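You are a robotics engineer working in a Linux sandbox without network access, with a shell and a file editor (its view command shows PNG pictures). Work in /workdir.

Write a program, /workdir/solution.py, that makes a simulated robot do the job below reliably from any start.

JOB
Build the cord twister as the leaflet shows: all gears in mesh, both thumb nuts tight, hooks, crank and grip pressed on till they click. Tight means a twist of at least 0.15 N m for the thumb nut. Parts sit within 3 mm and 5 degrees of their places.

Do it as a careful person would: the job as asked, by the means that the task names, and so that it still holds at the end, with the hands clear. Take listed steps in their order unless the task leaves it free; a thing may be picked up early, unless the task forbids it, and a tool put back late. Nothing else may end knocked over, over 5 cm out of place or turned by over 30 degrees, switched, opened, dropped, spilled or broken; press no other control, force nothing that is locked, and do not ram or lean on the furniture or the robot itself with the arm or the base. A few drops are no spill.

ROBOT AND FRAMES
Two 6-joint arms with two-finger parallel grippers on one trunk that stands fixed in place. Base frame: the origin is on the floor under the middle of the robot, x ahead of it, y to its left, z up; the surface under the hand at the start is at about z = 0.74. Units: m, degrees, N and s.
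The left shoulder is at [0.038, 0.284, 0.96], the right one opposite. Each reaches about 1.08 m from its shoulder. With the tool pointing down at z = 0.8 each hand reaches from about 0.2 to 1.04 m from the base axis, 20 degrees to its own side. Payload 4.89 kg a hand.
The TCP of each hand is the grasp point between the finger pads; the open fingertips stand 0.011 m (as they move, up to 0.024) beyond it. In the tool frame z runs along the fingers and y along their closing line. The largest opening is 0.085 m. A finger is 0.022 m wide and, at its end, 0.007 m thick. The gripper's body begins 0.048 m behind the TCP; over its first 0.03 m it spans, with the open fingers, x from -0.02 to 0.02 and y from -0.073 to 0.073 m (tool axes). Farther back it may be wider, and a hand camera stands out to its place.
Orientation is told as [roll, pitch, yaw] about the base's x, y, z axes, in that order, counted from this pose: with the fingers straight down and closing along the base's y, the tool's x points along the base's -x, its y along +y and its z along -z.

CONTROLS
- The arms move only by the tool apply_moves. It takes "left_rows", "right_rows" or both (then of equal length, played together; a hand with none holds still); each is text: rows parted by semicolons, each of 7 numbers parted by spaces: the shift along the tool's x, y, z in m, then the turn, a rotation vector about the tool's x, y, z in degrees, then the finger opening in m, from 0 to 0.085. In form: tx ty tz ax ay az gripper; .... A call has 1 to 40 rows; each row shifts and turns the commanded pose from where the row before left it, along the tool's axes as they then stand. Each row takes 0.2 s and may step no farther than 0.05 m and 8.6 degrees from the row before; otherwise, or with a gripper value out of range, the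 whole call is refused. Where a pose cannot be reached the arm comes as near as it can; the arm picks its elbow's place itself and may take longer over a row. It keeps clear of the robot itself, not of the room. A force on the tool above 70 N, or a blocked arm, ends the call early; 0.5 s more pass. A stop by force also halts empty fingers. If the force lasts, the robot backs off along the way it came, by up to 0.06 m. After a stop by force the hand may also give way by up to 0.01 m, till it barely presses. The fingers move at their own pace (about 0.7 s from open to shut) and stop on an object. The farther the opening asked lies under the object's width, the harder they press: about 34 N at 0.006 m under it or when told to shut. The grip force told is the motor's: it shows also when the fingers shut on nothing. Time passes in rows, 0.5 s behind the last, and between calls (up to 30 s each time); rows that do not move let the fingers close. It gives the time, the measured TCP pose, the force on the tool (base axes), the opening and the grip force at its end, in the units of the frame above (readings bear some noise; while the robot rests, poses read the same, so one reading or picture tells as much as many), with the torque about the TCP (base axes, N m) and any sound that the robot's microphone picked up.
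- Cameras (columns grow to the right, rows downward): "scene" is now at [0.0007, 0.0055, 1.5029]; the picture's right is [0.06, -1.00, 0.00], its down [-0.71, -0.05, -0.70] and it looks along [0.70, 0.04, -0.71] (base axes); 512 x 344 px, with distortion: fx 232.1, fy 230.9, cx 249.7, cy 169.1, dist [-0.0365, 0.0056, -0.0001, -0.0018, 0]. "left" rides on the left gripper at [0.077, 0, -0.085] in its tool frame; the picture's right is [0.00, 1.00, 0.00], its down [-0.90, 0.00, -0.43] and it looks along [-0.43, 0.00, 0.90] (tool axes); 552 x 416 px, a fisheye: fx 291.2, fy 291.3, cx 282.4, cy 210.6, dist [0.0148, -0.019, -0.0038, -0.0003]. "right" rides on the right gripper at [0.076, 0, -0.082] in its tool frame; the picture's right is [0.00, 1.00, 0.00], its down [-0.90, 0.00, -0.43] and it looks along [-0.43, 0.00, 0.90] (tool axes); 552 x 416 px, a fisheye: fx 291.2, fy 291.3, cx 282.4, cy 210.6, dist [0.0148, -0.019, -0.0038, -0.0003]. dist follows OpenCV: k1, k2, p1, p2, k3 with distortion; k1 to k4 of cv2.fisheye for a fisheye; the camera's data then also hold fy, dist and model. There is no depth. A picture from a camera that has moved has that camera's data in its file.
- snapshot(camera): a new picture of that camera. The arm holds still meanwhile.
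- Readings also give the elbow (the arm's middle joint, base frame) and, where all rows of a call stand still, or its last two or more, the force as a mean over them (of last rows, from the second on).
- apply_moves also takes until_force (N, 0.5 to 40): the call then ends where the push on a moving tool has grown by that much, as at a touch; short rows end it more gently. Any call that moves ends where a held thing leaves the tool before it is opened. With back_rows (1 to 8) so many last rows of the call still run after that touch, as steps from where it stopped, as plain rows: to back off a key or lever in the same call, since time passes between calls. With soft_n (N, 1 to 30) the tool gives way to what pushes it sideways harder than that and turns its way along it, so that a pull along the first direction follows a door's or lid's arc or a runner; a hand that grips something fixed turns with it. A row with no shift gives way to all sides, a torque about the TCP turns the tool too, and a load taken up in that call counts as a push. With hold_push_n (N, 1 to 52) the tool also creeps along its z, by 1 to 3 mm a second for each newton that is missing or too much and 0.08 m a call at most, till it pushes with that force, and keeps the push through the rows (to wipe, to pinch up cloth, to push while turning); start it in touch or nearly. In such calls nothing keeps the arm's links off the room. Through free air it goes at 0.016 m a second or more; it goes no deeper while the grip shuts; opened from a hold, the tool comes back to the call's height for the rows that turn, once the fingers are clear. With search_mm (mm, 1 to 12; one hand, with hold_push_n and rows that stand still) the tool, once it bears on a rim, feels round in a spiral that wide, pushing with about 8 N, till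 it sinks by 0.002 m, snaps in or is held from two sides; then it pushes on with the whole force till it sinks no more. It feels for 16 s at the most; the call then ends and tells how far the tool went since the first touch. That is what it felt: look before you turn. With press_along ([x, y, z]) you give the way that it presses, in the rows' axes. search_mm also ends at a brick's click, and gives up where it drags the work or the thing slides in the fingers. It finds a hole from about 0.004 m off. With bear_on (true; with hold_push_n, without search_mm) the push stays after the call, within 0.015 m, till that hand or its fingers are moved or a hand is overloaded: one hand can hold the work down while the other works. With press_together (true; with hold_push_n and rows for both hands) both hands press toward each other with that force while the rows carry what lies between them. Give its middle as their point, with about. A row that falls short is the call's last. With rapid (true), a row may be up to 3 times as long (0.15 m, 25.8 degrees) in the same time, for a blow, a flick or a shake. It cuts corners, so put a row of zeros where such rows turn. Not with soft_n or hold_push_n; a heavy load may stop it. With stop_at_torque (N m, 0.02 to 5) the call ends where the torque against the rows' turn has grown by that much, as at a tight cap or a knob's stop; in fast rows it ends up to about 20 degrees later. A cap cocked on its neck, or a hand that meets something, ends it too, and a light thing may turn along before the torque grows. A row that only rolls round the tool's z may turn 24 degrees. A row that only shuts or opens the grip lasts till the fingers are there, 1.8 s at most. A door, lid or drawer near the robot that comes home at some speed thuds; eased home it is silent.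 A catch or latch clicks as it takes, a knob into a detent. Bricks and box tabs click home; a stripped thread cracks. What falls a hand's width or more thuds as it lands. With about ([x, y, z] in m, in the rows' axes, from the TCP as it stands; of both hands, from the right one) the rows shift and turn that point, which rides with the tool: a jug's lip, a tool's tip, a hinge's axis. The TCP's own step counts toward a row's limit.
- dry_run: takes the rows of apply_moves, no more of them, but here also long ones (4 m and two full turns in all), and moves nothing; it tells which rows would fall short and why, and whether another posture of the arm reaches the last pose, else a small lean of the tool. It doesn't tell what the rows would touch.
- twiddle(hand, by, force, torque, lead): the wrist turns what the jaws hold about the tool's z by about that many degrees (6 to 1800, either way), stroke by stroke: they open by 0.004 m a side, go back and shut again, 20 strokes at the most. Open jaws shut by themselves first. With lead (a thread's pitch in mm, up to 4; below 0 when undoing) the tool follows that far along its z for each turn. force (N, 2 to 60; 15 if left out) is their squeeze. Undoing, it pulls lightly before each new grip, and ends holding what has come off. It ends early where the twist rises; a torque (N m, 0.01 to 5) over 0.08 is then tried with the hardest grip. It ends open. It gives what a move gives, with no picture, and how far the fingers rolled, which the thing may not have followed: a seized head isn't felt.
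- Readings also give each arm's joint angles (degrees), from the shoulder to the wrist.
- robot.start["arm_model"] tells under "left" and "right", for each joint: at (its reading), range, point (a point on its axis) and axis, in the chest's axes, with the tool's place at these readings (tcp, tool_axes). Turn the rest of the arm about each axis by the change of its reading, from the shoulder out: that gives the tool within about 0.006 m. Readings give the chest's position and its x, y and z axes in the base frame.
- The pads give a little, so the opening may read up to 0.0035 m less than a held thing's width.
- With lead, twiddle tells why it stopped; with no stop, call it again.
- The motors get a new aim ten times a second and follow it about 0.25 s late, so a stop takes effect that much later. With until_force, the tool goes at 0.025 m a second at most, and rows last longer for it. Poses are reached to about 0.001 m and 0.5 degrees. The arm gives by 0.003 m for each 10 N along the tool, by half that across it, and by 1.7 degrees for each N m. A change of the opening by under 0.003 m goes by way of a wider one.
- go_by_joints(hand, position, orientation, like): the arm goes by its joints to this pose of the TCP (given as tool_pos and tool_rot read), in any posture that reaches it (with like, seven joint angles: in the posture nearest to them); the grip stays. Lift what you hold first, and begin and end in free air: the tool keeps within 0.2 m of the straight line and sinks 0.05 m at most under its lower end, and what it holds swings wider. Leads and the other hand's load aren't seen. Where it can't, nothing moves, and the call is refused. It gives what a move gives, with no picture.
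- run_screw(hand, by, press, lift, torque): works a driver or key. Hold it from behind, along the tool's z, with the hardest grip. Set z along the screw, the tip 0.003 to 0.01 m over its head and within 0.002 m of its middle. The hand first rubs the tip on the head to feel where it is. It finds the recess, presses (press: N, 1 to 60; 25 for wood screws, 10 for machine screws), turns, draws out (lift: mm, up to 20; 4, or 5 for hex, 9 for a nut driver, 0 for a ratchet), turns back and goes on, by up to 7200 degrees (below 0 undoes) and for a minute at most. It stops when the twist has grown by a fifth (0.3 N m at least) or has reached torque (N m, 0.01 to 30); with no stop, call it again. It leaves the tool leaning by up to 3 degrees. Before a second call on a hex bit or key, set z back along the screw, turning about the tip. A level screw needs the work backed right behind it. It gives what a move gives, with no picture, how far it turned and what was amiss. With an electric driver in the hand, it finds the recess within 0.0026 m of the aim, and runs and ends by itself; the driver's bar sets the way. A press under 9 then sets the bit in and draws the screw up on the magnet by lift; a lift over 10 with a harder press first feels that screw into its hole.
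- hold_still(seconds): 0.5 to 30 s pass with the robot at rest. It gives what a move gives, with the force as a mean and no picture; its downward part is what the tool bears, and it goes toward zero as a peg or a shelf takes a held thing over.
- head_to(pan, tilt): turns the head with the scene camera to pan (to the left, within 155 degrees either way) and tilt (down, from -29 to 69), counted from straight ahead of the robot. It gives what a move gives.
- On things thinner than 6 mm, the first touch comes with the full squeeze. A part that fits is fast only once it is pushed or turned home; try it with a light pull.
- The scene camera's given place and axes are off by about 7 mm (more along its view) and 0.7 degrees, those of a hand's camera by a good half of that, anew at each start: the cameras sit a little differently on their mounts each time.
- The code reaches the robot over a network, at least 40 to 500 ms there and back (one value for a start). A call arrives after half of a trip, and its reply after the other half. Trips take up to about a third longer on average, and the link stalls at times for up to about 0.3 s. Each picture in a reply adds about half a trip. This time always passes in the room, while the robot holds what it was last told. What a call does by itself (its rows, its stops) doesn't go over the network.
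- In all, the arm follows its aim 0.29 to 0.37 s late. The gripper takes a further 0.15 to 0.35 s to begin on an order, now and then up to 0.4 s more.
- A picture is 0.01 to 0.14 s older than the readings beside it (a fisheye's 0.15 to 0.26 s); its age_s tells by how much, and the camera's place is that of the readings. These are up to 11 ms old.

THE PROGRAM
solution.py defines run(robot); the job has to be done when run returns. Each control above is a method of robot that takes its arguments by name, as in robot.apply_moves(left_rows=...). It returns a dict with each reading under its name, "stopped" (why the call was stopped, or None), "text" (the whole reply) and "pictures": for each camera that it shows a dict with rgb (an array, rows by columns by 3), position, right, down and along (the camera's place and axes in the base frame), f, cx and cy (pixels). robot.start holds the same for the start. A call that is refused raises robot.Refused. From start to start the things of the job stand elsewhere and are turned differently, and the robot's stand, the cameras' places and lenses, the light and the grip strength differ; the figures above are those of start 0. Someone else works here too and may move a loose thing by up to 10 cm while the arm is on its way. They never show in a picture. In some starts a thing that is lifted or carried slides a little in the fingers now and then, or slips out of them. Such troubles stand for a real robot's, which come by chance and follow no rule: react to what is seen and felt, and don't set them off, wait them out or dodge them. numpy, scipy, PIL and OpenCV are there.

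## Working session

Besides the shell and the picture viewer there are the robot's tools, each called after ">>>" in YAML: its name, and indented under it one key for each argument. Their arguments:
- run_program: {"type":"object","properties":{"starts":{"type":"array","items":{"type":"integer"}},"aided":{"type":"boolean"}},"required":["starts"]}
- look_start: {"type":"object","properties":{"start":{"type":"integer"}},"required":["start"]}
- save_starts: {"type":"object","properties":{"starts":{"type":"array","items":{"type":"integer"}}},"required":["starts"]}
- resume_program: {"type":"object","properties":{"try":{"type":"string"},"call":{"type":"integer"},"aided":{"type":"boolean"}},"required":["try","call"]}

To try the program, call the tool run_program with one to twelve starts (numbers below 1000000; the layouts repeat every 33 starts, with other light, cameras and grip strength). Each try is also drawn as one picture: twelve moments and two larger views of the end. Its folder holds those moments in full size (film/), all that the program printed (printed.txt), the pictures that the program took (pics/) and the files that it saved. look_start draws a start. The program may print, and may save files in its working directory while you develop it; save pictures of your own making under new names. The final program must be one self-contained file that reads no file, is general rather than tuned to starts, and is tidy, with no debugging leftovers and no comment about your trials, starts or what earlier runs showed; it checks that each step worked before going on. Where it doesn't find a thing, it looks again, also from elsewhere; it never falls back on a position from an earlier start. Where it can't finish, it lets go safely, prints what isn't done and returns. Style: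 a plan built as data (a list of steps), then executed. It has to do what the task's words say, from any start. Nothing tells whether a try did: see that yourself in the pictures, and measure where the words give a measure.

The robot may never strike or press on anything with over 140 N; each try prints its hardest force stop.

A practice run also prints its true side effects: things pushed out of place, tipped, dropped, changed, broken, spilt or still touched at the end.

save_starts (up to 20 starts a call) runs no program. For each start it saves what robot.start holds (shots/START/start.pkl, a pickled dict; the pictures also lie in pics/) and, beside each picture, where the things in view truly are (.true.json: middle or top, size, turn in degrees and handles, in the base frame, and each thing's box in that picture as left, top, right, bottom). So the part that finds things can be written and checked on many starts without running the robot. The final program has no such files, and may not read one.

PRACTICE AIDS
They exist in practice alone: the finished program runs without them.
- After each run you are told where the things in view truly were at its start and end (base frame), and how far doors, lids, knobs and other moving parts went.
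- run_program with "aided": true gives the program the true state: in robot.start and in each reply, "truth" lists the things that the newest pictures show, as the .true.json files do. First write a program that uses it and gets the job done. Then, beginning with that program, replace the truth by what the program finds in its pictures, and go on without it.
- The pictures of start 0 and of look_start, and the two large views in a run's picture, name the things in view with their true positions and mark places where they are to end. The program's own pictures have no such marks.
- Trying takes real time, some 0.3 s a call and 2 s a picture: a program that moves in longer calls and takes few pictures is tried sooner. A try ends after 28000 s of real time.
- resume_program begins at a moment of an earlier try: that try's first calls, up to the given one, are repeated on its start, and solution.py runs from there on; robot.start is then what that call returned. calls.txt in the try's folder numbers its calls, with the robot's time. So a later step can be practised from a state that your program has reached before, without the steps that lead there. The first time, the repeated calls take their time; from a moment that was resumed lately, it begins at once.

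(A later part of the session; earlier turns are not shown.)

```bash
cd /workdir; cat parts/35_survey.py parts/37_fallen.py parts/40_arm.py
```

```text
# ------------------------------------------------------------------ finding things on the table

CELL = 2 * MM
GRID = np.stack(np.meshgrid(np.arange(0.46, 1.16, CELL), np.arange(-0.82, 0.72, CELL), indexing="ij"), -1)
FOUND = 0.6


@dataclass(eq=False)
class Thing:
    kind: Kind
    pose: Pose

    def shell(self):
        return self.pose(self.kind.shell())

    def bulk(self):
        """Convex solids that contain the thing."""
        return [self.pose(solid) for solid in PLATE_BLOCKS] if self.kind is PLATE else [self.shell()]


def on_plane(places, z):
    return np.concatenate([places, np.full((*places.shape[:-1], 1), z)], -1)


def cells(points):
    """The cells of the grid that points lie in, as an index."""
    k = np.round((np.asarray(points)[..., :2] - GRID[0, 0]) / CELL).astype(int)
    return tuple(np.moveaxis(np.clip(k, 0, np.array(GRID.shape[:2]) - 1), -1, 0))


def table_colour(view):
    middle = GRID[(np.abs(GRID - (0.8, 0)) < (0.18, 0.5)).all(-1)][::7]
    pixels = view.project(on_plane(middle, TABLE))
    return np.median(sample(view.rgb, pixels[None, view.shows(pixels)])[0], 0)


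def mosaic(views, z, unseen=1.0):
    """The pictures laid on a level plane, the nearer ones counting more."""
    points, colour, total = on_plane(GRID, z), unseen * 1e-9, 1e-9
    for view in views:
        pixels = view.project(points)
        weight = view.shows(pixels) / np.linalg.norm(points - view.eye.p, axis=2) ** 6
        colour, total = colour + sample(view.rgb, pixels) * weight[..., None], total + weight
    return (colour / total[..., None]).astype(np.float32)


def rim_contrast(tint, points, normals, depth):
    """For each cell, how much the tint falls across an outline centred there."""
    half = int(np.abs(points[:, :2]).max() / CELL + depth / CELL) + 2
    kernel = np.zeros((2 * half + 1,) * 2, np.float32)
    for sign in (1, -1):
        k = np.round((points - sign * depth * normals)[:, :2] / CELL).astype(int) + half
        np.add.at(kernel, (k[:, 0], k[:, 1]), sign / len(points))
    return cv2.filter2D(tint, -1, kernel)


def nearest_views(views, point, count=3):
    showing = [view for view in views if view.shows(view.project(point))]
    return sorted(showing, key=lambda view: np.linalg.norm(view.eye.p - point))[:count]


def footprint(points, margin):
    """The cells within a margin of the points' hull."""
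    hull = cv2.convexHull(np.stack(cells(points)[::-1], -1).astype(np.int32))
    outside = cv2.fillConvexPoly(np.ones(GRID.shape[:2], np.uint8), hull, 0)
    return cv2.distanceTransform(outside, cv2.DIST_L2, 5) * CELL <= margin


def depth_in(area):
    """How far each cell lies inside an area (or, below zero, outside it)."""
    inside, outside = (cv2.distanceTransform(side.astype(np.uint8), cv2.DIST_L2, 5) for side in (area, ~area))
    return (inside - outside) * CELL


def find_large(views, kind, heights, allowed):
    """The pose of the base or the plate, at whichever of the heights fits best, and how well it fits."""
    top = kind.edges[0][:, 2].max()
    fits = []
    for z in heights:
        tint = np.clip(cv2.GaussianBlur(tint_of(mosaic(views, z + top), kind.tint), (0, 0), 1.2), 0, 0.6)
        yaws = np.arange(0, 180 if kind is BASE else 360, 3)
        peaks = [cv2.minMaxLoc(rim_contrast(tint, *(Pose.flat(0, 0, 0, yaw)(e) for e in kind.edges), 4 * MM),
                               allowed.astype(np.uint8)) for yaw in yaws]
        best = int(np.argmax([peak[1] for peak in peaks]))
        guess = Pose.flat(*GRID[peaks[best][3][::-1]], z, yaws[best])
        fits += [refine([view], kind, guess, ON_TABLE, (6, 4, 3, 2)) for view in nearest_views(views, guess.p)]
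    return max(fits, key=lambda fit: fit[1], default=(None, 0.0))


def facing_pins(views, base):
    """The base's pose, turned by half a turn if its pins stand the other way round."""
    def roughness(pose):
        ring = drum((1, 6), (3, 6), (5, 6))
        patches = np.array([pose(ring + (u * MM, v * MM, 0)) for u, v in (IDLER_PIN, *HOOK_PINS[2:])])
        return sum((sample(view.tint("white"), view.project(patches)).std(1)
                    * view.shows(view.project(patches)).all(1)).sum() for view in views)

    return max(base, base @ Pose.flat(0, 0, 0, 180), key=roughness)


def confirm(views, kind, guess):
    """Fits an upright part near a guess. Its quality is how well the nearest views agree with it."""
    near = nearest_views(views, guess.p + UP * 8 * MM)
    if not near:
        return guess, 0.0
    looks = kind.on_table or kind
    pose, quality = locate(near[0], looks, guess, 16 * MM if kind is CRANK else 6 * MM)
    if quality < 0.4:
        return pose, quality
    others = [refine([view], looks, pose, np.diag([0.5, 0.5, 0, 0, 0, 2]), (2,))[1] for view in near[1:]]
    return pose, float(np.mean([quality] + sorted(others)[-1:]))


def find_small(views, wanted, z, allowed):
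    """Upright small parts at height z, in the allowed cells. `wanted` tells how many of each kind there can be."""
    picture, fits = mosaic(views, z + 8 * MM), []
    for kind, count in wanted.items():
        radius = 9 * MM if kind is CRANK else min(kind.radius, 0.75 * kind.radius + 2.5 * MM)
        tint = cv2.GaussianBlur(tint_of(picture, (kind.on_table or kind).tint), (0, 0), 0.8)
        score = rim_contrast(tint, *edge_table(round_edge((0, 0), radius / MM, 0, 1)), 4 * MM)
        score[~allowed] = 0
        for _ in range(count + 6):
            _, peak, _, cell = cv2.minMaxLoc(score)
            if peak < 0.1:
                break
            cv2.circle(score, cell, int(2 * radius / CELL), 0.0, -1)
            fits.append((kind, *confirm(views, kind, Pose.flat(*GRID[cell[::-1]], z))))
    things = []
    for kind, pose, quality in sorted(fits, key=lambda fit: -fit[2]):
        apart = all(gap(pose.p, thing.pose.p) > 15 * MM for thing in things)
        if quality > FOUND and apart and sum(thing.kind is kind for thing in things) < wanted[kind]:
            things.append(Thing(kind, pose))
    return things


def table_top(views):
    """The cells that belong to the table: the largest grey patch with all that it encloses."""
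    picture = cv2.GaussianBlur(mosaic(views, TABLE, unseen=0.0), (0, 0), 1.5)
    level = picture.mean(2)
    grey = (level > 0.55) & (level < 1.35) & (np.ptp(picture, axis=2) < 0.1 * level)
    grey = cv2.morphologyEx(grey.astype(np.uint8), cv2.MORPH_OPEN, np.ones((7, 7), np.uint8))
    rim = max(cv2.findContours(grey, cv2.RETR_EXTERNAL, cv2.CHAIN_APPROX_SIMPLE)[0], key=cv2.contourArea)
    top = np.pad(cv2.fillPoly(np.zeros_like(grey), [rim], 1), 40)
    return cv2.morphologyEx(top, cv2.MORPH_CLOSE, np.ones((35, 35), np.uint8))[40:-40, 40:-40] > 0




# ------------------------------------------------------------------ finding a part that has fallen

ANY_WAY = np.diag([10.0, 10, 10, 15, 15, 15])
UPRIGHT = np.diag([10.0, 10, 10, 0, 0, 15])
FALL_HEIGHTS = TABLE + np.array([0, 16, 30, 46]) * MM


def likely_places(views, kind, allowed):
    """The points that look most like a part of this kind, however it lies and whatever it lies on."""
    if kind is PLATE:
        pose, _ = find_large(views, PLATE, FALL_HEIGHTS, allowed)
        return [pose] if pose else []
    rim = edge_table(round_edge((0, 0), np.clip(kind.radius / MM, 9, 13) * (1 + 0.5 * (0 < kind.period < 360)), 0, 1))
    tints = [tint_of(mosaic(views, z + 7 * MM), (kind.on_table or kind).tint) for z in FALL_HEIGHTS]
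    scores = np.array([rim_contrast(cv2.GaussianBlur(tint, (0, 0), 1.5), *rim, 7 * MM) for tint in tints]) * allowed
    places = []
    while len(places) < 3 and scores.max() > 0.1:
        level, *cell = np.unravel_index(np.argmax(scores), scores.shape)
        places.append(Pose((*GRID[tuple(cell)], FALL_HEIGHTS[level])))
        scores[:, np.linalg.norm(GRID - GRID[tuple(cell)], axis=2) < 0.03] = 0
    return places


def blob_middle(views, kind, near):
    """The point in space where all views show a patch of the part's tint."""
    across, heights = np.arange(-16, 17, 2) * MM, TABLE + np.arange(4, 64, 2) * MM
    points = np.stack(np.meshgrid(near[0] + across, near[1] + across, heights), -1).reshape(len(across), -1, 3)
    score = 0
    for view in views:
        tint = view.tint((kind.on_table or kind).tint)
        size = 0.6 * min(kind.radius, 0.02) * view.focus[0] / np.linalg.norm(view.eye.p - near)
        patch = cv2.GaussianBlur(tint, (0, 0), size) - cv2.GaussianBlur(tint, (0, 0), 2 * size)
        score += np.sqrt(np.maximum(sample(patch, view.project(points)), 0))
    return points.reshape(-1, 3)[np.argmax(score)]


def best_guesses(views, kind, middle, tilts, count):
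    """The poses round a middle point whose outlines fit the views best."""
    spins = np.arange(0, kind.period, 10 if kind.period < 360 else 20) if kind.period else [0]
    turns = [turn((0, 0, way)) @ turn((0, tilt, 0)) @ turn((0, 0, spin)) for tilt in tilts for spin in spins
             for way in np.linspace(0, 360, 1 + int(20 * math.sin(math.radians(tilt))), endpoint=False)]
    shifts = np.stack(np.meshgrid(*[np.arange(-6, 7, 1.5)] * 2), -1).reshape(-1, 2)
    return sorted((Pose(middle - R @ kind.middle, R) for R in turns),
                  key=lambda pose: -sum(contrast(view, kind, pose, shifts, depth=2.0).max() for view in views))[:count]


def right_way_round(views, kind, pose):
    """Signs (0 to 0.15) that the part's ends are not mixed up: a hook's wire on top, or else the bore below."""
    shades = lambda view, *profile: sample(view.tint("dark"), view.project(pose(drum(*profile))).reshape(len(profile), -1, 2))
    if kind is HOOK:
        return min(0.15, np.median([shades(view, (1, 22), (3, 24), (6, 27), (6, 31), (2, 35)).std() for view in views]))
    facing = [view for view in views if pose.R[:, 2] @ (pose.p - view.eye.p) > 0.25 * np.linalg.norm(pose.p - view.eye.p)]
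    bores = [shades(view, (1.5, 0)).mean() - shades(view, (5, 0)).mean() for view in facing]
    return 0.0 if kind.tint == "dark" else np.clip(max(bores, default=0) / 2, 0, 0.15)


def can_rest(kind, pose, level):
    """Whether a part stays in this pose on a level surface."""
    shell = pose(kind.shell())
    lowest = shell[:, 2].min()
    feet = cv2.convexHull((shell[shell[:, 2] < lowest + 1.5 * MM, :2] / MM).astype(np.float32))
    return abs(lowest - level) < 2 * MM and cv2.pointPolygonTest(feet, tuple(pose(kind.middle)[:2] / MM), True) > -2


def pose_in_space(views, kind, near):
    """Fits a part that may lie in any way near a place, from views all round it. Returns its pose and the quality."""
    quality_of = lambda fit: fit[1]
    if kind is PLATE:
        guesses = [near.raised(z) @ Pose.flat(0, 0, 0, yaw) for z in (-0.01, 0, 0.01) for yaw in (0, 180)]
        return max((refine(views, kind, guess, ANY_WAY, (16, 12, 8, 5, 3, 2, 2)) for guess in guesses), key=quality_of)
    middle, fits = blob_middle(views, kind, near.p), []
    flip = Pose((0, 0, np.ptp(kind.solids[0][:, 2]) + 2 * kind.solids[0][:, 2].min()), turn((180, 0, 0)))
    for looks, tilts, count, freedom in ((kind.on_table or kind, [0], 2, UPRIGHT), (kind, range(0, 181, 18), 8, ANY_WAY)):
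        guesses = best_guesses(views, looks, middle, tilts, count)
        fit = max((refine(views, looks, guess, freedom, (8, 6, 4, 3, 2)) for guess in guesses), key=quality_of)
        fits += [fit, refine(views, kind, fit[0] @ flip, freedom, (4, 3, 2))]

    def likelihood(fit):
        pose, quality = fit
        resting = any(can_rest(kind, pose, z) for z in (TABLE, TABLE + SHEET_HEIGHT))
        level = not 0.1 < pose.tilt < 179.9
        sunk = pose(kind.shell())[:, 2].min() < TABLE - 3 * MM
        return quality + 0.1 * resting - 0.2 * sunk + right_way_round(views, kind, pose) + 0.07 * level

    return max(fits, key=likelihood)
# ------------------------------------------------------------------ the arms

WIDE = 0.085
FAST, SLOW, CREEP = 0.045, 0.004, 0.0015
HIGHEST_WORK = TABLE + 0.14
TWIST_LIMIT = 165.0


@dataclass
class Leg:
    """A straight piece of a path: its end, the opening, the longest row, and rows of rest behind it."""
    pose: Pose
    width: float = None
    step: float = FAST
    rest: int = 0


class Arm:
    """One arm with its hand and camera. It keeps track of the commanded pose, the `aim`."""

    def __init__(self, robot, hand):
        self.robot, self.hand = robot, hand
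        self.side = 1 if hand == "left" else -1
        self.snapped = False
        self.note(robot.start)
        self.aim, self.opening = self.tool, WIDE
        camera = robot.start["pictures"][hand]
        axes = Rotation.from_matrix(np.array([camera["right"], camera["down"], camera["along"]], float).T)
        self.mount = self.tool.inverse() @ Pose(camera["position"], axes.as_matrix())
        self.view = View(camera, 1.0, self.tool, self.mount, self.width)
        self.grey = table_colour(self.view)
        model = robot.start["arm_model"][hand]
        point, axis = np.array(model["point"]), np.array(model["axis"])
        in_plane = lambda v: np.linalg.norm(v - axis[1] * (v @ axis[1]))
        self.shoulder = point[0] + robot.start["chest position"]
        self.span = in_plane(point[3] - point[1]) + in_plane(point[4] - point[3])
        self.wrist_offset = (point[6] - point[0]) @ axis[1]
        self.wrist_link = abs((point[6] - point[5]) @ axis[5])
        self.hand_length = abs((point[5] - model["tcp"]) @ axis[6])
        self.radius = next(r for r in np.arange(1.2, 0.5, -MM)
                           if self.reaches(Pose((self.shoulder[0] + r, self.shoulder[1], TABLE), TOOL_DOWN)))

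    def note(self, reply):
        self.reply = reply
        angles = Rotation.from_euler("xyz", reply[self.hand + "_tool_rot"], degrees=True)
        self.tool = Pose(reply[self.hand + "_tool_pos"], angles.as_matrix() @ TOOL_DOWN)
        self.width = reply[self.hand + "_width"]
        self.snapped |= any(line.startswith("heard") and "snap" in line for line in reply["text"].splitlines())

    def azimuth(self, pose):
        """The direction in which the arm points when the tool has this pose."""
        wrist = pose.p - pose.R[:, 2] * self.hand_length - self.shoulder
        return bearing(wrist) - math.degrees(math.asin(np.clip(self.wrist_offset / math.hypot(*wrist[:2]), -1, 1)))

    def twist(self, pose):
        """The last joint's angle, near enough."""
        return wrap(tool_yaw(pose.R) - self.azimuth(pose))

    def spare_reach(self, pose):
        """How much farther the arm could stretch at this pose."""
        angle = math.radians(self.azimuth(pose))
        across = np.array([-math.sin(angle), math.cos(angle), 0])
        link = np.cross(pose.R[:, 2], across)
        joint = pose.p - pose.R[:, 2] * self.hand_length - link / np.linalg.norm(link) * self.wrist_link - self.shoulder
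        return self.span - np.linalg.norm(joint - across * (joint @ across))

    def reaches(self, pose):
        """Whether the tool can stand at this pose, and at all working heights above it."""
        return self.spare_reach(pose.at_level(HIGHEST_WORK)) > 0.005 and abs(self.twist(pose)) < TWIST_LIMIT

    def covers(self, points, spare=0.0):
        """Which points the tool can reach while it points straight down."""
        return np.linalg.norm(np.asarray(points)[..., :2] - self.shoulder[:2], axis=-1) < self.radius - spare

    def yaws_at(self, point):
        """The tool's yaws that the wrist allows at a point."""
        return self.azimuth(Pose(point, TOOL_DOWN)) + np.arange(-150, 151, 10)

    def drawn_in(self, pose, spare=0.015):
        """The pose, moved toward the shoulder as far as it takes to be in reach."""
        for _ in range(3):
            inward = (self.shoulder - pose.p) * (1, 1, 0)
            pose = pose.shifted(max(0.0, spare - self.spare_reach(pose)) * inward / np.linalg.norm(inward))
        return pose

    def way(self, start, leg):
        """Poses along a leg, a row apart and all in reach. The wrist turns the way that its joint allows."""
        yaws = [self.azimuth(pose) + self.twist(pose) for pose in (start, leg.pose)]
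        leans = [turn((0, 0, -yaw)) @ pose.R for yaw, pose in zip(yaws, (start, leg.pose))]
        swing = turn_vector(leans[1] @ leans[0].T)
        angle = abs(yaws[1] - yaws[0]) + np.linalg.norm(swing)
        count = max(1, math.ceil(max(np.linalg.norm(leg.pose.p - start.p) / leg.step, angle / 8.4)))
        while True:
            poses = [self.drawn_in(Pose(start.p + share * (leg.pose.p - start.p),
                                        turn((0, 0, yaws[0] + share * (yaws[1] - yaws[0]))) @ turn(share * swing) @ leans[0]),
                                   0.002) for share in np.arange(1, count + 1) / count]
            if all(np.linalg.norm(a.p - b.p) < 0.0495 for a, b in zip([start] + poses, poses)):
                return poses + poses[-1:] * leg.rest
            count += 1

    def move(self, *legs, **options):
        """Runs along the legs. Returns whether the arm got to their end without a stop."""
        rows, pose = [], self.aim
        for leg in legs:
            self.opening = self.opening if leg.width is None else leg.width
            for following in self.way(pose, leg):
                step, pose = pose.inverse() @ following, following
                rows.append(("%.6f %.6f %.6f %.4f %.4f %.4f %.4f" % (*step.p, *turn_vector(step.R), self.opening), pose))
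        for first in range(0, len(rows), 40):
            batch = rows[first:first + 40]
            self.note(self.robot.apply_moves(**{self.hand + "_rows": ";".join(text for text, _ in batch)}, **options))
            if self.reply["stopped"]:
                self.aim = self.nearest_on([self.aim] + [pose for _, pose in batch])
                return False
            self.aim = batch[-1][1]
            if "short" in self.reply["text"]:
                self.set_aim(self.drawn_in(self.tool))
                return False
        return True

    def nearest_on(self, path):
        """The pose on a path that is nearest to where the tool stands."""
        poses = [Pose(a.p + share * (b.p - a.p), turn(share * turn_vector(b.R @ a.R.T)) @ a.R)
                 for a, b in zip(path, path[1:]) for share in np.linspace(0, 1, 21)]
        return min(poses, key=lambda pose: np.linalg.norm(pose.p - self.tool.p) + 0.03 * np.linalg.norm(pose.R - self.tool.R))

    def set_aim(self, pose):
        """Commands a nearby pose outright, after a call that has shifted the aim by itself."""
        angles = Rotation.from_matrix(pose.R @ TOOL_DOWN).as_euler("xyz", degrees=True)
        try:
            self.note(self.robot.go_by_joints(hand=self.hand, position=pose.p.tolist(), orientation=angles.tolist(),
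                                              like=self.reply[self.hand + "_joint angles"]))
            self.aim = pose
        except self.robot.Refused:
            self.aim = self.tool

    def look(self):
        picture = self.robot.snapshot(camera=self.hand)["pictures"][self.hand]
        self.view = View(picture, self.grey, self.tool, self.mount, self.width)
        return self.view
```

```bash
cd /workdir; cat parts/50_bench.py
```

```text
# ------------------------------------------------------------------ what stands where, and how to get at it

TAKE_GAP, LEAVE_GAP = 14 * MM, 8 * MM
LEANS = range(0, 41, 4)


class Trouble(Exception):
    """Something went otherwise than planned. `stale` tells that things may no longer be where they were seen."""

    def __init__(self, text, stale=True):
        super().__init__(text)
        self.stale = stale


@dataclass(eq=False)
class Hold:
    """A way for an arm to hold a thing. `in_hand` and `as_taken` are the thing's pose in the tool's axes."""
    arm: Arm
    thing: Thing
    grasp: Grasp
    yaw: float
    lean: float
    merit: float = 0.0
    in_hand: Pose = None
    as_taken: Pose = None

    def tool(self):
        """The tool's pose for taking the thing. Leaning fingers take it near their lower corner."""
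        kind, pose = self.thing.kind, self.thing.pose
        axes = tool_axes(self.yaw + (pose.yaw if self.grasp.yaws else 0), self.lean)
        touch = np.array([7 * MM * min(1, self.lean / 20), 0, finger_length(self.grasp.width)])
        height = kind.tip_height + (11 * MM - touch[0]) * math.sin(math.radians(self.lean))
        return Pose(pose((self.grasp.spot[0] * MM, self.grasp.spot[1] * MM, height)) - axes @ touch, axes)

    def tool_to_place(self, pose):
        return pose @ self.in_hand.inverse()

    def turned_to(self, point, yaw):
        """The held thing's upright pose at a point, when the tool has this yaw."""
        return Pose.flat(*point, yaw - tool_yaw(self.in_hand.inverse().R))


def ease(arm, tool, room):
    """How good a pose of the tool is, by the room round the hand and the wrist's twist."""
    return min(room, 10 * MM) / MM + 10 * min(room / MM - 2, 0) - 0.006 * abs(arm.twist(tool))


class Bench:
    """The table with the base, the parts fitted to it (by step, in its axes) and the loose parts."""

    def __init__(self, arms):
        self.arms = arms
        self.table = self.base = self.rest = None
        self.loose, self.fitted = [], {}

    def steps_left(self):
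        return [step for step in PLAN if step not in self.fitted]

    def place(self, step):
        return self.base.pose @ self.fitted[step]

    def seat(self, step):
        if step.finish == "click" and step.mate in self.fitted:
            spot = np.subtract((*step.spot, step.level), (*step.mate.spot, step.mate.level))
            return self.place(step.mate) @ Pose(spot * MM)
        return self.base.pose @ Pose(np.array([*step.spot, step.level]) * MM)

    def things(self):
        fitted = [Thing(step.kind, self.place(step)) for step in self.fitted]
        return [thing for thing in (self.base, self.rest, *fitted, *self.loose) if thing]

    def obstacles(self, near, without=None):
        points = np.vstack([thing.shell() for thing in self.things() if thing is not without])
        return np.vstack([points[np.linalg.norm(points - near, axis=1) < 0.2], near - UP])

    def bulk(self, without=None):
        """Solids that contain the fitted parts."""
        return [solid for step in self.fitted if step is not without for solid in Thing(step.kind, self.place(step)).bulk()]

    def sight_of_base(self, arm, tool):
        """How well (0 to 1) a picture from this pose of the tool would fix the base's place."""
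        as_seen = arm.view.tool @ tool.inverse()
        return min(1.0, base_sides_seen(arm.view, as_seen @ self.base.pose).min() / 60)

    def lookout(self, arm, tool):
        """A pose at carrying height, as near above this one as a good view of the base allows."""
        poses = [arm.drawn_in(tool.at_level(self.carry_level()).shifted(back * tool.R[:, 0] * (1, 1, 0)), 0.004)
                 for back in np.arange(0, 0.12, 0.02)]
        return max(poses, key=lambda pose: self.sight_of_base(arm, pose))

    def carry_level(self):
        """The TCP's height at which a carried part clears everything."""
        return max([TABLE + 0.053] + [thing.pose.p[2] + thing.kind.height for thing in self.things()]) + 0.048

    def read_survey(self, views):
        """Takes the loose parts from pictures of the whole table."""
        kinds = [step.kind for step in self.steps_left()]
        allowed = (depth_in(self.table) > -6 * MM) & ~footprint(self.base.shell(), 4 * MM)
        self.loose = []
        if PLATE in kinds:
            pose, quality = find_large(views, PLATE, (TABLE + REST_HEIGHT, TABLE), allowed)
            if quality > FOUND:
                self.loose.append(Thing(PLATE, pose))
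                allowed &= ~footprint(pose(PLATE_BLOCKS[0]), 4 * MM)
                if not self.rest and pose.p[2] > TABLE + REST_HEIGHT / 2:
                    self.rest = Thing(PLATE_REST, pose.at_level(TABLE))
        self.loose += find_small(views, {kind: kinds.count(kind) for kind in kinds if kind is not PLATE}, TABLE, allowed)

    def holds(self, thing, grasps, leans):
        """The ways to take a thing, each with the least lean that reaches it."""
        points = self.obstacles(thing.pose.p, thing)
        for arm in self.arms:
            for grasp in grasps:
                for yaw in grasp.yaws or arm.yaws_at(thing.pose.p):
                    ways = (Hold(arm, thing, grasp, yaw, lean) for lean in leans)
                    hold = next((way for way in ways if arm.reaches(way.tool())), None)
                    if hold:
                        room = clearance(hold.tool(), grasp.width, grasp.width + TAKE_GAP, points)
                        hold.merit = ease(arm, hold.tool(), room) - 0.2 * hold.lean - 3 * (grasp is not grasps[0])
                        hold.in_hand = hold.tool().inverse() @ thing.pose
                        yield hold

    def direct_holds(self, step, thing):
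        """The upright holds with which a thing can go straight to its seat."""
        for hold in self.holds(thing, thing.kind.grasps[:1], [0]):
            tool = hold.tool_to_place(self.seat(step))
            if hold.arm.reaches(tool) if hold.grasp.yaws else hold.arm.covers(tool.p):
                yield hold

    def choose(self, step, busy):
        """The best hold on a part for a step, and whether it takes the part straight to its seat."""
        parts = [thing for thing in self.loose if thing.kind is step.kind]
        worth = lambda hold: hold.merit + (hold.arm is busy) - 5 * gap(hold.thing.pose.p, self.seat(step).p)
        direct = [hold for part in parts for hold in self.direct_holds(step, part)]
        if direct and max(hold.merit for hold in direct) > -10:
            return max(direct, key=worth), True
        others = [hold for part in parts for hold in self.holds(part, step.kind.grasps, LEANS)]
        if not others:
            raise Trouble(f"no {step.kind.name} is seen within reach")
        best = max(others + direct, key=lambda hold: worth(hold) + 5 * (hold in direct))
        return best, best in direct

    def placings(self, hold, point, yaws, opening):
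        """The held thing's upright poses at a point, for those of the tool's yaws that reach, each with its merit."""
        points = self.obstacles(point)
        for yaw in yaws:
            pose = hold.turned_to(point, yaw)
            tool = hold.tool_to_place(pose)
            if hold.arm.reaches(tool):
                yield pose, ease(hold.arm, tool, clearance(tool, hold.grasp.width, opening, points))

    def fitting_yaw(self, step, hold):
        """The tool's yaw at the seat: the fingers have room, and the camera sees the mate and the base."""
        seat = self.seat(step)
        if hold.grasp.yaws:
            return tool_yaw(hold.tool_to_place(seat).R)

        def worth(option):
            tool = hold.tool_to_place(option[0])
            to_mate = self.place(step.mate).p - seat.p if step.mate else -tool.R[:, 0]
            facing = math.cos(math.radians(bearing(tool.R[:, 0]) - bearing(to_mate)))
            return option[1] + 3 * facing + 2 * self.sight_of_base(hold.arm, tool.raised((step.entry + 10) * MM))

        options = list(self.placings(hold, seat.p, hold.arm.yaws_at(seat.p), hold.grasp.width + LEAVE_GAP))
        if not options:
            raise Trouble(f"the seat of the {step.kind.name} is out of reach", stale=False)
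        return tool_yaw(hold.tool_to_place(max(options, key=worth)[0]).R)

    def goal(self, step, hold, yaw, offset=0.0):
        """The tool's pose with the held part on its seat. A gear is turned into mesh, and then by `offset` teeth."""
        seat, period = self.seat(step), step.kind.period
        pose = seat if hold.grasp.yaws else hold.turned_to(seat.p, yaw)
        if step.mate and period:
            mate = self.place(step.mate)
            line = bearing(seat.p - mate.p)
            in_mesh = line + 180 - period * (0.5 - offset - (line - mate.yaw) / step.mate.kind.period)
            pose = pose @ Pose.flat(0, 0, 0, wrap(in_mesh - pose.yaw, period))
        return hold.tool_to_place(pose)

    def free_place(self, hold, step=None, keep_out=False):
        """A pose on the table for the held thing, if possible one from which it can go straight to a step's seat."""
        kind, arm = hold.thing.kind, hold.arm
        taken = np.any([footprint(thing.shell(), 0) for thing in self.things()], 0) | keep_out
        room = depth_in(self.table & ~taken)
        spots = on_plane(GRID[::5, ::5].reshape(-1, 2), TABLE)
        spots = spots[arm.covers(spots, 0.02) & (room[cells(spots)] > 0.01)]
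        aim = self.seat(step).p if step else arm.tool.p
        takers = [other for other in self.arms if step and other.covers(aim)] or [arm]
        handy = np.any([other.covers(spots, 0.02) for other in takers], 0)
        turns = np.arange(0, 360, 15) if hold.grasp.yaws else [0]
        rim = kind.shell()[cv2.convexHull(kind.shell()[:, :2].astype(np.float32), returnPoints=False)[:, 0]]
        rim = np.vstack([rim * share for share in (0, 0.33, 0.67, 1)])
        margin = np.array([room[cells(spots[:, None] + Pose.flat(0, 0, 0, yaw)(rim))].min(1) for yaw in turns])
        worth = np.minimum(margin, 0.04) - 0.05 * np.linalg.norm(spots - aim, axis=1) + 0.1 * handy - (margin < 5 * MM)
        fallback = None
        for k in np.argsort(-worth, axis=None)[:400]:
            which, spot = np.unravel_index(k, worth.shape)
            turned = hold.tool_to_place(Pose.flat(*spots[spot], turns[which]))
            yaws = [tool_yaw(turned.R)] if hold.grasp.yaws else arm.yaws_at(spots[spot])[::2]
            options = self.placings(hold, spots[spot], yaws, hold.grasp.width + LEAVE_GAP)
            pose, merit = max(options, key=lambda option: option[1], default=(None, -99))
            if merit > 2 and margin[which, spot] >= 5 * MM:
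                fallback = fallback or pose
                if not step or any(way.merit > 2 for way in self.direct_holds(step, Thing(kind, pose))):
                    return pose
        if not fallback:
            raise Trouble(f"there is no free place for the {kind.name}")
        return fallback

    def lane(self, shift):
        """The cells that the base sweeps when it is shifted."""
        return footprint(np.vstack([self.base.shell(), self.base.shell() + shift]), 12 * MM)

    def in_lane(self, lane):
        return [thing for thing in (self.rest, *self.loose) if thing and lane[cells(thing.shell())].any()]

    def needed_shift(self):
        """None if all the seats are in reach; else the shift of the base that brings them there at the least effort."""
        steps = self.steps_left()
        seats = np.array([self.seat(step).p for step in steps])
        if np.any([arm.covers(seats, 3 * MM) for arm in self.arms], 0).all():
            return None
        shifts = on_plane(np.stack(np.meshgrid(*[np.arange(-0.2, 0.2, 0.01)] * 2), -1).reshape(-1, 2), 0)
        covered = np.array([arm.covers(seats + shifts[:, None], 14 * MM) for arm in self.arms])
        effort = np.linalg.norm(shifts, axis=1)
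        for part in self.loose:
            its_seats = covered[:, :, [step.kind is part.kind for step in steps]]
            takers = np.array([arm.covers(part.pose.p) for arm in self.arms])
            effort += 0.008 * (1 - its_seats[takers].any(0).mean(1))
        on_table = depth_in(self.table)[cells(self.base.shell()[::10] + shifts[:, None])].min(1) > 0
        options = []
        for k in sorted(np.flatnonzero(covered.any(0).all(1) & on_table), key=effort.__getitem__)[:150]:
            in_the_way = self.in_lane(self.lane(shifts[k]))
            if self.rest not in in_the_way:
                options.append((effort[k] + sum(0.1 if t.kind is PLATE else 0.02 for t in in_the_way), k))
        if not options:
            raise Trouble("the base cannot be brought within reach")
        return shifts[min(options)[1]]
```

```bash
cd /workdir; cat parts/60_build.py
```

```text
# ------------------------------------------------------------------ the work

SURVEY_POINTS = [(0.68, 0.46, 0), (0.86, 0.46, 15), (0.86, 0.15, 15), (0.68, 0.15, 0)]
CALIBRATION_VIEWS = [(-110, 0, 0.2), (-45, 25, 0.2), (0, 0, 0.17), (45, -10, 0.24), (110, 10, 0.2)]
HOVER = 0.05
SEATED = 3 * MM
TRIES = 10


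class Builder:
    """Does the steps, one arm at a time, while the other waits at its side."""

    def __init__(self, robot):
        self.robot = robot
        self.arms = [Arm(robot, "left"), Arm(robot, "right")]
        self.bench = Bench(self.arms)
        self.busy, self.load, self.done = self.arms[0], None, []
        self.surveys, self.calibrated, self.stale = 0, False, True

    # ---- moving

    def go(self, *legs, **options):
        """Moves the busy arm. Returns whether it got to the end; a part that has left the hand is trouble."""
        arrived = self.busy.move(*legs, **options)
        if self.load and abs(self.load.arm.width - self.load.grasp.width) > 5 * MM:
            lost, self.load = self.load, None
            raise Trouble(f"the {lost.thing.kind.name} slipped from the fingers")
        return arrived

    def travel(self, arm, goal, opening=None):
        """Up, across and down to the goal."""
        if arm is not self.busy:
            self.park()
            self.busy = arm
        level = self.bench.carry_level()
        start, end = (pose.at_level(max(pose.p[2], level)) for pose in (arm.aim, goal))
        rise = [Leg(start, step=0.02, rest=1)] if arm.aim.p[2] < level - 2 * MM else []
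        sink = [Leg(end), Leg(goal, step=0.015)] if goal.p[2] < level - 2 * MM else []
        if not self.go(*rise, Leg(end, opening), *sink):
            raise Trouble(f"the {arm.hand} arm was stopped on its way")
        arm.set_aim(goal)

    def park(self):
        self.travel(self.busy, Pose((0.55, 0.5 * self.busy.side, TABLE + 0.26), TOOL_DOWN))

    # ---- looking

    def survey(self):
        """Looks over the whole table with both hands, each time from other points, and notes where things are."""
        bench, views = self.bench, {}
        yaw, shift = ((0, 0), (25, 0.03), (-25, -0.03))[self.surveys % 3]
        if not self.surveys:
            self.park()
            self.busy = self.arms[1]
        self.surveys += 1
        for arm in sorted(self.arms, key=lambda arm: arm is not self.busy):
            views[arm] = []
            for x, y, lean in SURVEY_POINTS:
                pose = arm.drawn_in(Pose((x + shift, arm.side * y - 0.04, TABLE + 0.26), tool_axes(arm.side * yaw, lean)))
                if views[arm]:
                    self.go(Leg(pose, rest=2))
                else:
                    self.travel(arm, pose, None if self.load and self.load.arm is arm else WIDE)
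                views[arm].append(arm.look())
        every = [view for arm in views for view in views[arm]]
        pose, quality = find_large(every, BASE, [TABLE + SHEET_HEIGHT], footprint(GRID[table_top(every)], 0))
        if quality < 0.4:
            raise Trouble("the base is not seen")
        if self.calibrated:
            pose = min(pose, pose @ Pose.flat(0, 0, 0, 180), key=lambda p: abs(wrap(p.yaw - bench.base.pose.yaw)))
        else:
            pose = self.calibrate_cameras(pose)
            for arm in views:
                for view in views[arm]:
                    view.remount(arm.mount)
        bench.base = Thing(BASE, pose)
        top = table_top(every)
        bench.table = top | footprint(bench.base.shell(), 0.02) & footprint(GRID[top], 0)
        bench.read_survey(every)
        self.stale = False

    def calibrate_cameras(self, base):
        """Finds how each camera sits on its hand, from pictures of the base. Returns the base's pose."""
        every = []
        for arm in sorted(self.arms, key=lambda arm: arm is not self.busy):
            views = []
            for yaw, lean, distance in CALIBRATION_VIEWS:
                axes = tool_axes(arm.azimuth(Pose(base.p, TOOL_DOWN)) + yaw, lean)
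                pose = arm.drawn_in(Pose(base.p - axes @ (arm.mount.p + distance * np.array([-0.25, 0, 0.968])), axes))
                if views:
                    self.go(Leg(pose, rest=2))
                else:
                    self.travel(arm, pose)
                views.append(arm.look())
            mount, base, quality = calibrate(views, base)
            if quality < FOUND:
                raise Trouble("the pictures of the base do not agree")
            arm.mount = mount
            every += views
        self.calibrated = True
        return facing_pins(every, base)

    def see_base(self, view, behind=()):
        """Corrects the base's pose, in the directions that the picture shows."""
        base, behind = self.bench.base, self.bench.bulk() + list(behind)
        freedom = np.diag([0, 0, 0, 0, 0, 2.0])
        freedom[:2, :2] = base.pose.R[:2, :2] * 3.0 * (base_sides_seen(view, base.pose, behind) >= 25)
        pose, quality = refine([view], BASE, base.pose, freedom, (6, 4, 3, 2), behind)
        if quality < FOUND:
            raise Trouble("the base is not where it was")
        base.pose = pose

    def see_load(self, view):
        """Notes how the part sits in the fingers. Returns the solids that it hides the table with."""
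        hold, kind = self.load, self.load.thing.kind
        axes, expected = view.tool.R, view.tool @ hold.as_taken

        def fit(guess, drop, tilt):
            freedom = np.zeros((6, 5))
            freedom[:3, :3] = np.c_[3 * axes[:, 0], 0.5 * axes[:, 1], drop * UP]
            freedom[3:, 3:] = np.c_[tilt * axes[:, 1], 3 * bool(kind.period) * UP]
            return refine([view], kind, guess, freedom, (4, 3, 2, 2))

        pose, quality = fit(expected, *((1.0, 2.0) if kind is PLATE else (0.05, 0.3)))
        if quality < 0.7 or np.linalg.norm(pose.p - expected.p) > 1.5 * MM:
            middle = view.tool((0, 0, finger_length(view.width)))
            across = np.cross(axes[:, 1], middle - view.eye.p)
            slides = np.outer(np.arange(-10, 10.1, 0.5) * MM, across / np.linalg.norm(across))
            scores = contrast(view, kind, expected, view.project(middle + slides) - view.project(middle))
            slid, slid_quality = fit(expected.shifted(slides[np.argmax(scores)]), 2.0, 5.0)
            if slid_quality > max(0.7, quality - 0.05) and np.linalg.norm(slid.p - expected.p) > 1.5 * MM:
                pose, quality = slid, slid_quality
        if quality > 0.5:
            hold.in_hand = view.tool.inverse() @ pose
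        return Thing(kind, view.tool @ hold.in_hand).bulk()

    def see_on_pin(self, view, kind, guess, heights=(0,), behind=()):
        """Fits a part that sits on its pin, turned a little from the guess, at one of the heights above it."""
        middle = guess.p + UP * kind.height / 2
        shifts = view.project(middle + np.outer(heights, UP)) - view.project(middle)
        turns = np.arange(-15, 16, 2) if kind.period and kind is not PLATE else [0]
        scores = np.array([contrast(view, kind, guess @ Pose.flat(0, 0, 0, yaw), shifts, behind) for yaw in turns])
        yaw, height = np.unravel_index(np.argmax(scores), scores.shape)
        freedom = np.diag([0.3, 0.3, 2.0 if len(heights) > 1 else 0, 0, 0, 4.0 * bool(kind.period)])
        return refine([view], kind, guess @ Pose.flat(0, 0, heights[height], turns[yaw]), freedom, (3, 2), behind)

    def note_fitted(self, step, pose):
        self.bench.fitted[step] = self.bench.base.pose.inverse() @ Pose.flat(*self.bench.seat(step).p, pose.yaw)

    # ---- taking and leaving

    def take(self, hold):
        arm, thing, kind, width = hold.arm, hold.thing, hold.thing.kind, hold.grasp.width
        self.travel(arm, hold.tool().raised(HOVER - kind.tip_height), width + TAKE_GAP)
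        looks = kind.on_table or kind
        pose, quality = locate(arm.look(), looks, thing.pose, 10 * MM, None if kind.solids else [0])
        if quality < FOUND:
            raise Trouble(f"the {kind.name} is not where it was")
        moved, thing.pose = gap(pose.p, thing.pose.p), pose
        tool = hold.tool()
        if moved > 6 * MM or arm.spare_reach(tool.at_level(HIGHEST_WORK)) < 0:
            raise Trouble(f"the {kind.name} has shifted", stale=False)
        self.go(Leg(tool.raised(kind.height - kind.tip_height + 4 * MM), step=0.01))
        if not self.go(Leg(tool, step=SLOW, rest=1), until_force=6) and arm.tool.p[2] > tool.p[2] + 2 * MM:
            raise Trouble(f"the fingers met something over the {kind.name}")
        self.go(Leg(arm.aim, 0.0, rest=2))
        if abs(arm.width - width) > 3.5 * MM:
            self.go(Leg(arm.aim, width + TAKE_GAP, rest=2))
            raise Trouble(f"the fingers did not close on the {kind.name}")
        in_hand = arm.tool.inverse() @ pose
        off_middle = in_hand((hold.grasp.spot[0] * MM, hold.grasp.spot[1] * MM, 0))[1]
        hold.in_hand = hold.as_taken = in_hand.shifted((0, -off_middle, 0))
        self.load = hold
        if thing in self.bench.loose:
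            self.bench.loose.remove(thing)

    def let_go(self):
        """Takes the push off the part and opens the fingers. Returns where the part was left."""
        arm, hold = self.busy, self.load
        pose = arm.tool @ hold.in_hand
        self.load = None
        self.go(Leg(arm.aim.at_level(max(arm.aim.p[2], arm.tool.p[2]))))
        self.go(Leg(arm.aim, hold.grasp.width + LEAVE_GAP, rest=2))
        return Pose.flat(*pose.p, pose.yaw)

    def lift_off(self, height):
        self.go(Leg(self.busy.aim.raised(0.012), step=0.006), Leg(self.busy.aim.raised(height), step=0.015, rest=2))

    def set_down(self, step=None, keep_out=False):
        hold, arm = self.load, self.load.arm
        tool = hold.tool_to_place(self.bench.free_place(hold, step, keep_out))
        self.travel(arm, tool.raised(0.04))
        self.go(Leg(tool.raised(5 * MM), step=SLOW), Leg(tool.raised(-6 * MM), step=CREEP), until_force=4)
        if arm.tool.p[2] > tool.p[2] + 12 * MM:
            raise Trouble(f"the place for the {hold.thing.kind.name} is not free")
        self.bench.loose.append(Thing(hold.thing.kind, self.let_go().at_level(TABLE)))
        self.lift_off(0.03)

    # ---- the steps

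    def bring_base_within_reach(self):
        """If a seat is too far for both arms, clears a lane and slides the base along it by two of its pins."""
        bench = self.bench
        shift = bench.needed_shift()
        if shift is None:
            return
        lane = bench.lane(shift)
        for part in bench.in_lane(lane):
            self.take(self.best(bench.holds(part, part.kind.grasps, LEANS), part))
            self.set_down(keep_out=lane)
        holds = [hold for hold in bench.holds(bench.base, BASE.grasps, [0]) if hold.arm.reaches(hold.tool().shifted(shift))]
        for hold in holds:
            hold.merit -= 0.1 * abs(hold.grasp.spot[0])
        self.take(self.best(holds, bench.base))
        try:
            self.go(Leg(self.busy.aim.shifted(shift), step=SLOW, rest=2), until_force=25)
        finally:
            if self.load:
                bench.base.pose = self.let_go().at_level(TABLE + SHEET_HEIGHT)
        self.lift_off(HOVER)
        self.see_base(self.busy.look())

    @staticmethod
    def best(holds, thing):
        hold = max(holds, key=lambda hold: hold.merit, default=None)
        if not hold:
            raise Trouble(f"the {thing.kind.name} is out of reach")
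        return hold

    def fetch(self, step):
        """Gets a part into a hand that reaches its seat, if need be by way of a place on the table."""
        for _ in range(4):
            hold, direct = self.bench.choose(step, self.busy)
            self.take(hold)
            if direct:
                return
            self.set_down(step)
        raise Trouble(f"the {step.kind.name} cannot be brought to its seat")

    def line_up(self, step, yaw, offset):
        """Looks at the part in the hand, the base and the mate. Returns the tool's pose with the part seated."""
        view = self.busy.look()
        hidden = self.see_load(view)
        self.see_base(view, hidden)
        if step.mate:
            pose, quality = self.see_on_pin(view, step.mate.kind, self.bench.place(step.mate),
                                            behind=hidden + self.bench.bulk(step.mate) * (step.finish == "click"))
            if quality > 0.5:
                self.note_fitted(step.mate, pose)
        goal = self.bench.goal(step, self.load, yaw, offset)
        if goal.tilt < 170:
            raise Trouble(f"the {step.kind.name} has tipped in the fingers", stale=False)
        return goal

    def press(self, force, **options):
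        arm = self.busy
        self.go(Leg(arm.aim, rest=4), hold_push_n=force, **options)
        arm.aim = arm.tool

    def lower(self, step, goal):
        """Lowers the part onto its pin, feeling for the hole if it stops on top. Returns whether it went home."""
        arm, entry = self.busy, step.entry * MM
        home = THREAD_START if step.finish == "screw" else 0.0
        left = lambda: arm.tool.p[2] - goal.p[2] - home
        arm.snapped = False
        self.go(Leg(goal.raised(entry + 5 * MM), step=SLOW, rest=2))
        self.go(Leg(goal.raised(home - 3 * MM), step=CREEP, rest=1), until_force=9)
        if left() > SEATED and not arm.snapped:
            self.press(10, search_mm=3)
        if step.finish != "click":
            return left() < SEATED
        for force in (13, 18):
            if not arm.snapped and left() < SEATED + MM:
                self.press(force)
        return arm.snapped or left() < SEATED and self.holds_against_a_pull()

    def holds_against_a_pull(self):
        start = self.busy.aim
        fast = not self.go(Leg(start.raised(7 * MM), step=MM), until_force=4)
        if fast:
            self.go(Leg(start, step=CREEP), until_force=9)
        return fast

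    def insert(self, step):
        arm, bench = self.busy, self.bench
        yaw = bench.fitting_yaw(step, self.load)
        for offset in (0, 0, 0.2, -0.2):
            self.travel(arm, bench.lookout(arm, bench.goal(step, self.load, yaw, offset)))
            self.travel(arm, self.line_up(step, yaw, offset).raised((step.entry + 10) * MM))
            if self.lower(step, self.line_up(step, yaw, offset)):
                return
            self.go(Leg(arm.aim.raised(10 * MM), step=SLOW))
        raise Trouble(f"the {step.kind.name} does not go onto its seat", stale=False)

    def tighten(self, step):
        """Turns the nut that rests on its stud down till it takes the torque."""
        arm, yaw = self.busy, tool_yaw(self.busy.aim.R)
        for _ in range(6):
            arm.set_aim(Pose(self.bench.seat(step).p + UP * (5.5 * MM + finger_length(2 * NUT.radius)), tool_axes(yaw)))
            arm.note(self.robot.twiddle(hand=arm.hand, by=1800, force=15, torque=NUT_TORQUE, lead=THREAD_PITCH))
            stop, arm.aim, arm.opening = arm.reply["stopped"] or "", arm.tool, arm.width
            yaw = tool_yaw(arm.tool.R)
            if "torque asked" in stop:
                return
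            if "nothing" in stop:
                break
            self.see_base(arm.look())
        raise Trouble("the thumb nut does not get tight")

    def check_seated(self, step):
        """Looks at the part after the hand has left it."""
        view = self.busy.look()
        self.see_base(view)
        seat = self.bench.seat(step)
        heights = np.arange(-2, step.entry + 2, 1.0) * MM
        pose, quality = self.see_on_pin(view, step.kind, self.bench.place(step), heights)
        if quality > 0.5:
            self.note_fitted(step, pose)
        return pose.p[2] - seat.p[2], quality

    def come_back(self, step):
        """Brings open fingers round a part that is on its seat already."""
        part = Thing(step.kind, self.bench.place(step))
        hold = self.best(self.bench.holds(part, step.kind.grasps[:1], [0]), part)
        self.travel(hold.arm, hold.tool().raised(HOVER), hold.grasp.width + LEAVE_GAP)
        self.see_base(hold.arm.look())
        part.pose = self.bench.place(step)
        self.go(Leg(hold.tool().raised(3 * MM), step=SLOW), until_force=6)

    def fit(self, step):
        if step in self.bench.fitted:
            self.come_back(step)
        else:
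            self.bring_base_within_reach()
            self.fetch(step)
            self.insert(step)
            self.note_fitted(step, self.let_go())
        if step.finish == "screw":
            self.tighten(step)
        self.lift_off(0.045)
        self.check_seated(step)
        self.done.append(step)

    def put_away(self):
        if self.load:
            self.set_down()

    def carry_out(self, step):
        """Does a step. After trouble it frees the hand, looks again and starts the step anew."""
        for attempt in range(TRIES):
            try:
                if self.load and self.stale and attempt % 2 == 0:
                    self.survey()
                self.put_away()
                if self.stale:
                    self.survey()
                self.fit(step)
                return True
            except Trouble as trouble:
                print(f"{step.kind.name}: {trouble}")
                self.stale |= trouble.stale
        return False

    def withdraw(self):
        try:
            self.put_away()
            self.park()
        except Trouble as trouble:
            print(trouble)


def run(robot):
    builder = Builder(robot)
    for step in PLAN:
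        if not builder.carry_out(step):
            break
    builder.withdraw()
    missing = [step.kind.name for step in PLAN if step not in builder.done]
    print("Not fitted: " + ", ".join(missing) if missing else "The cord twister is built.")
```

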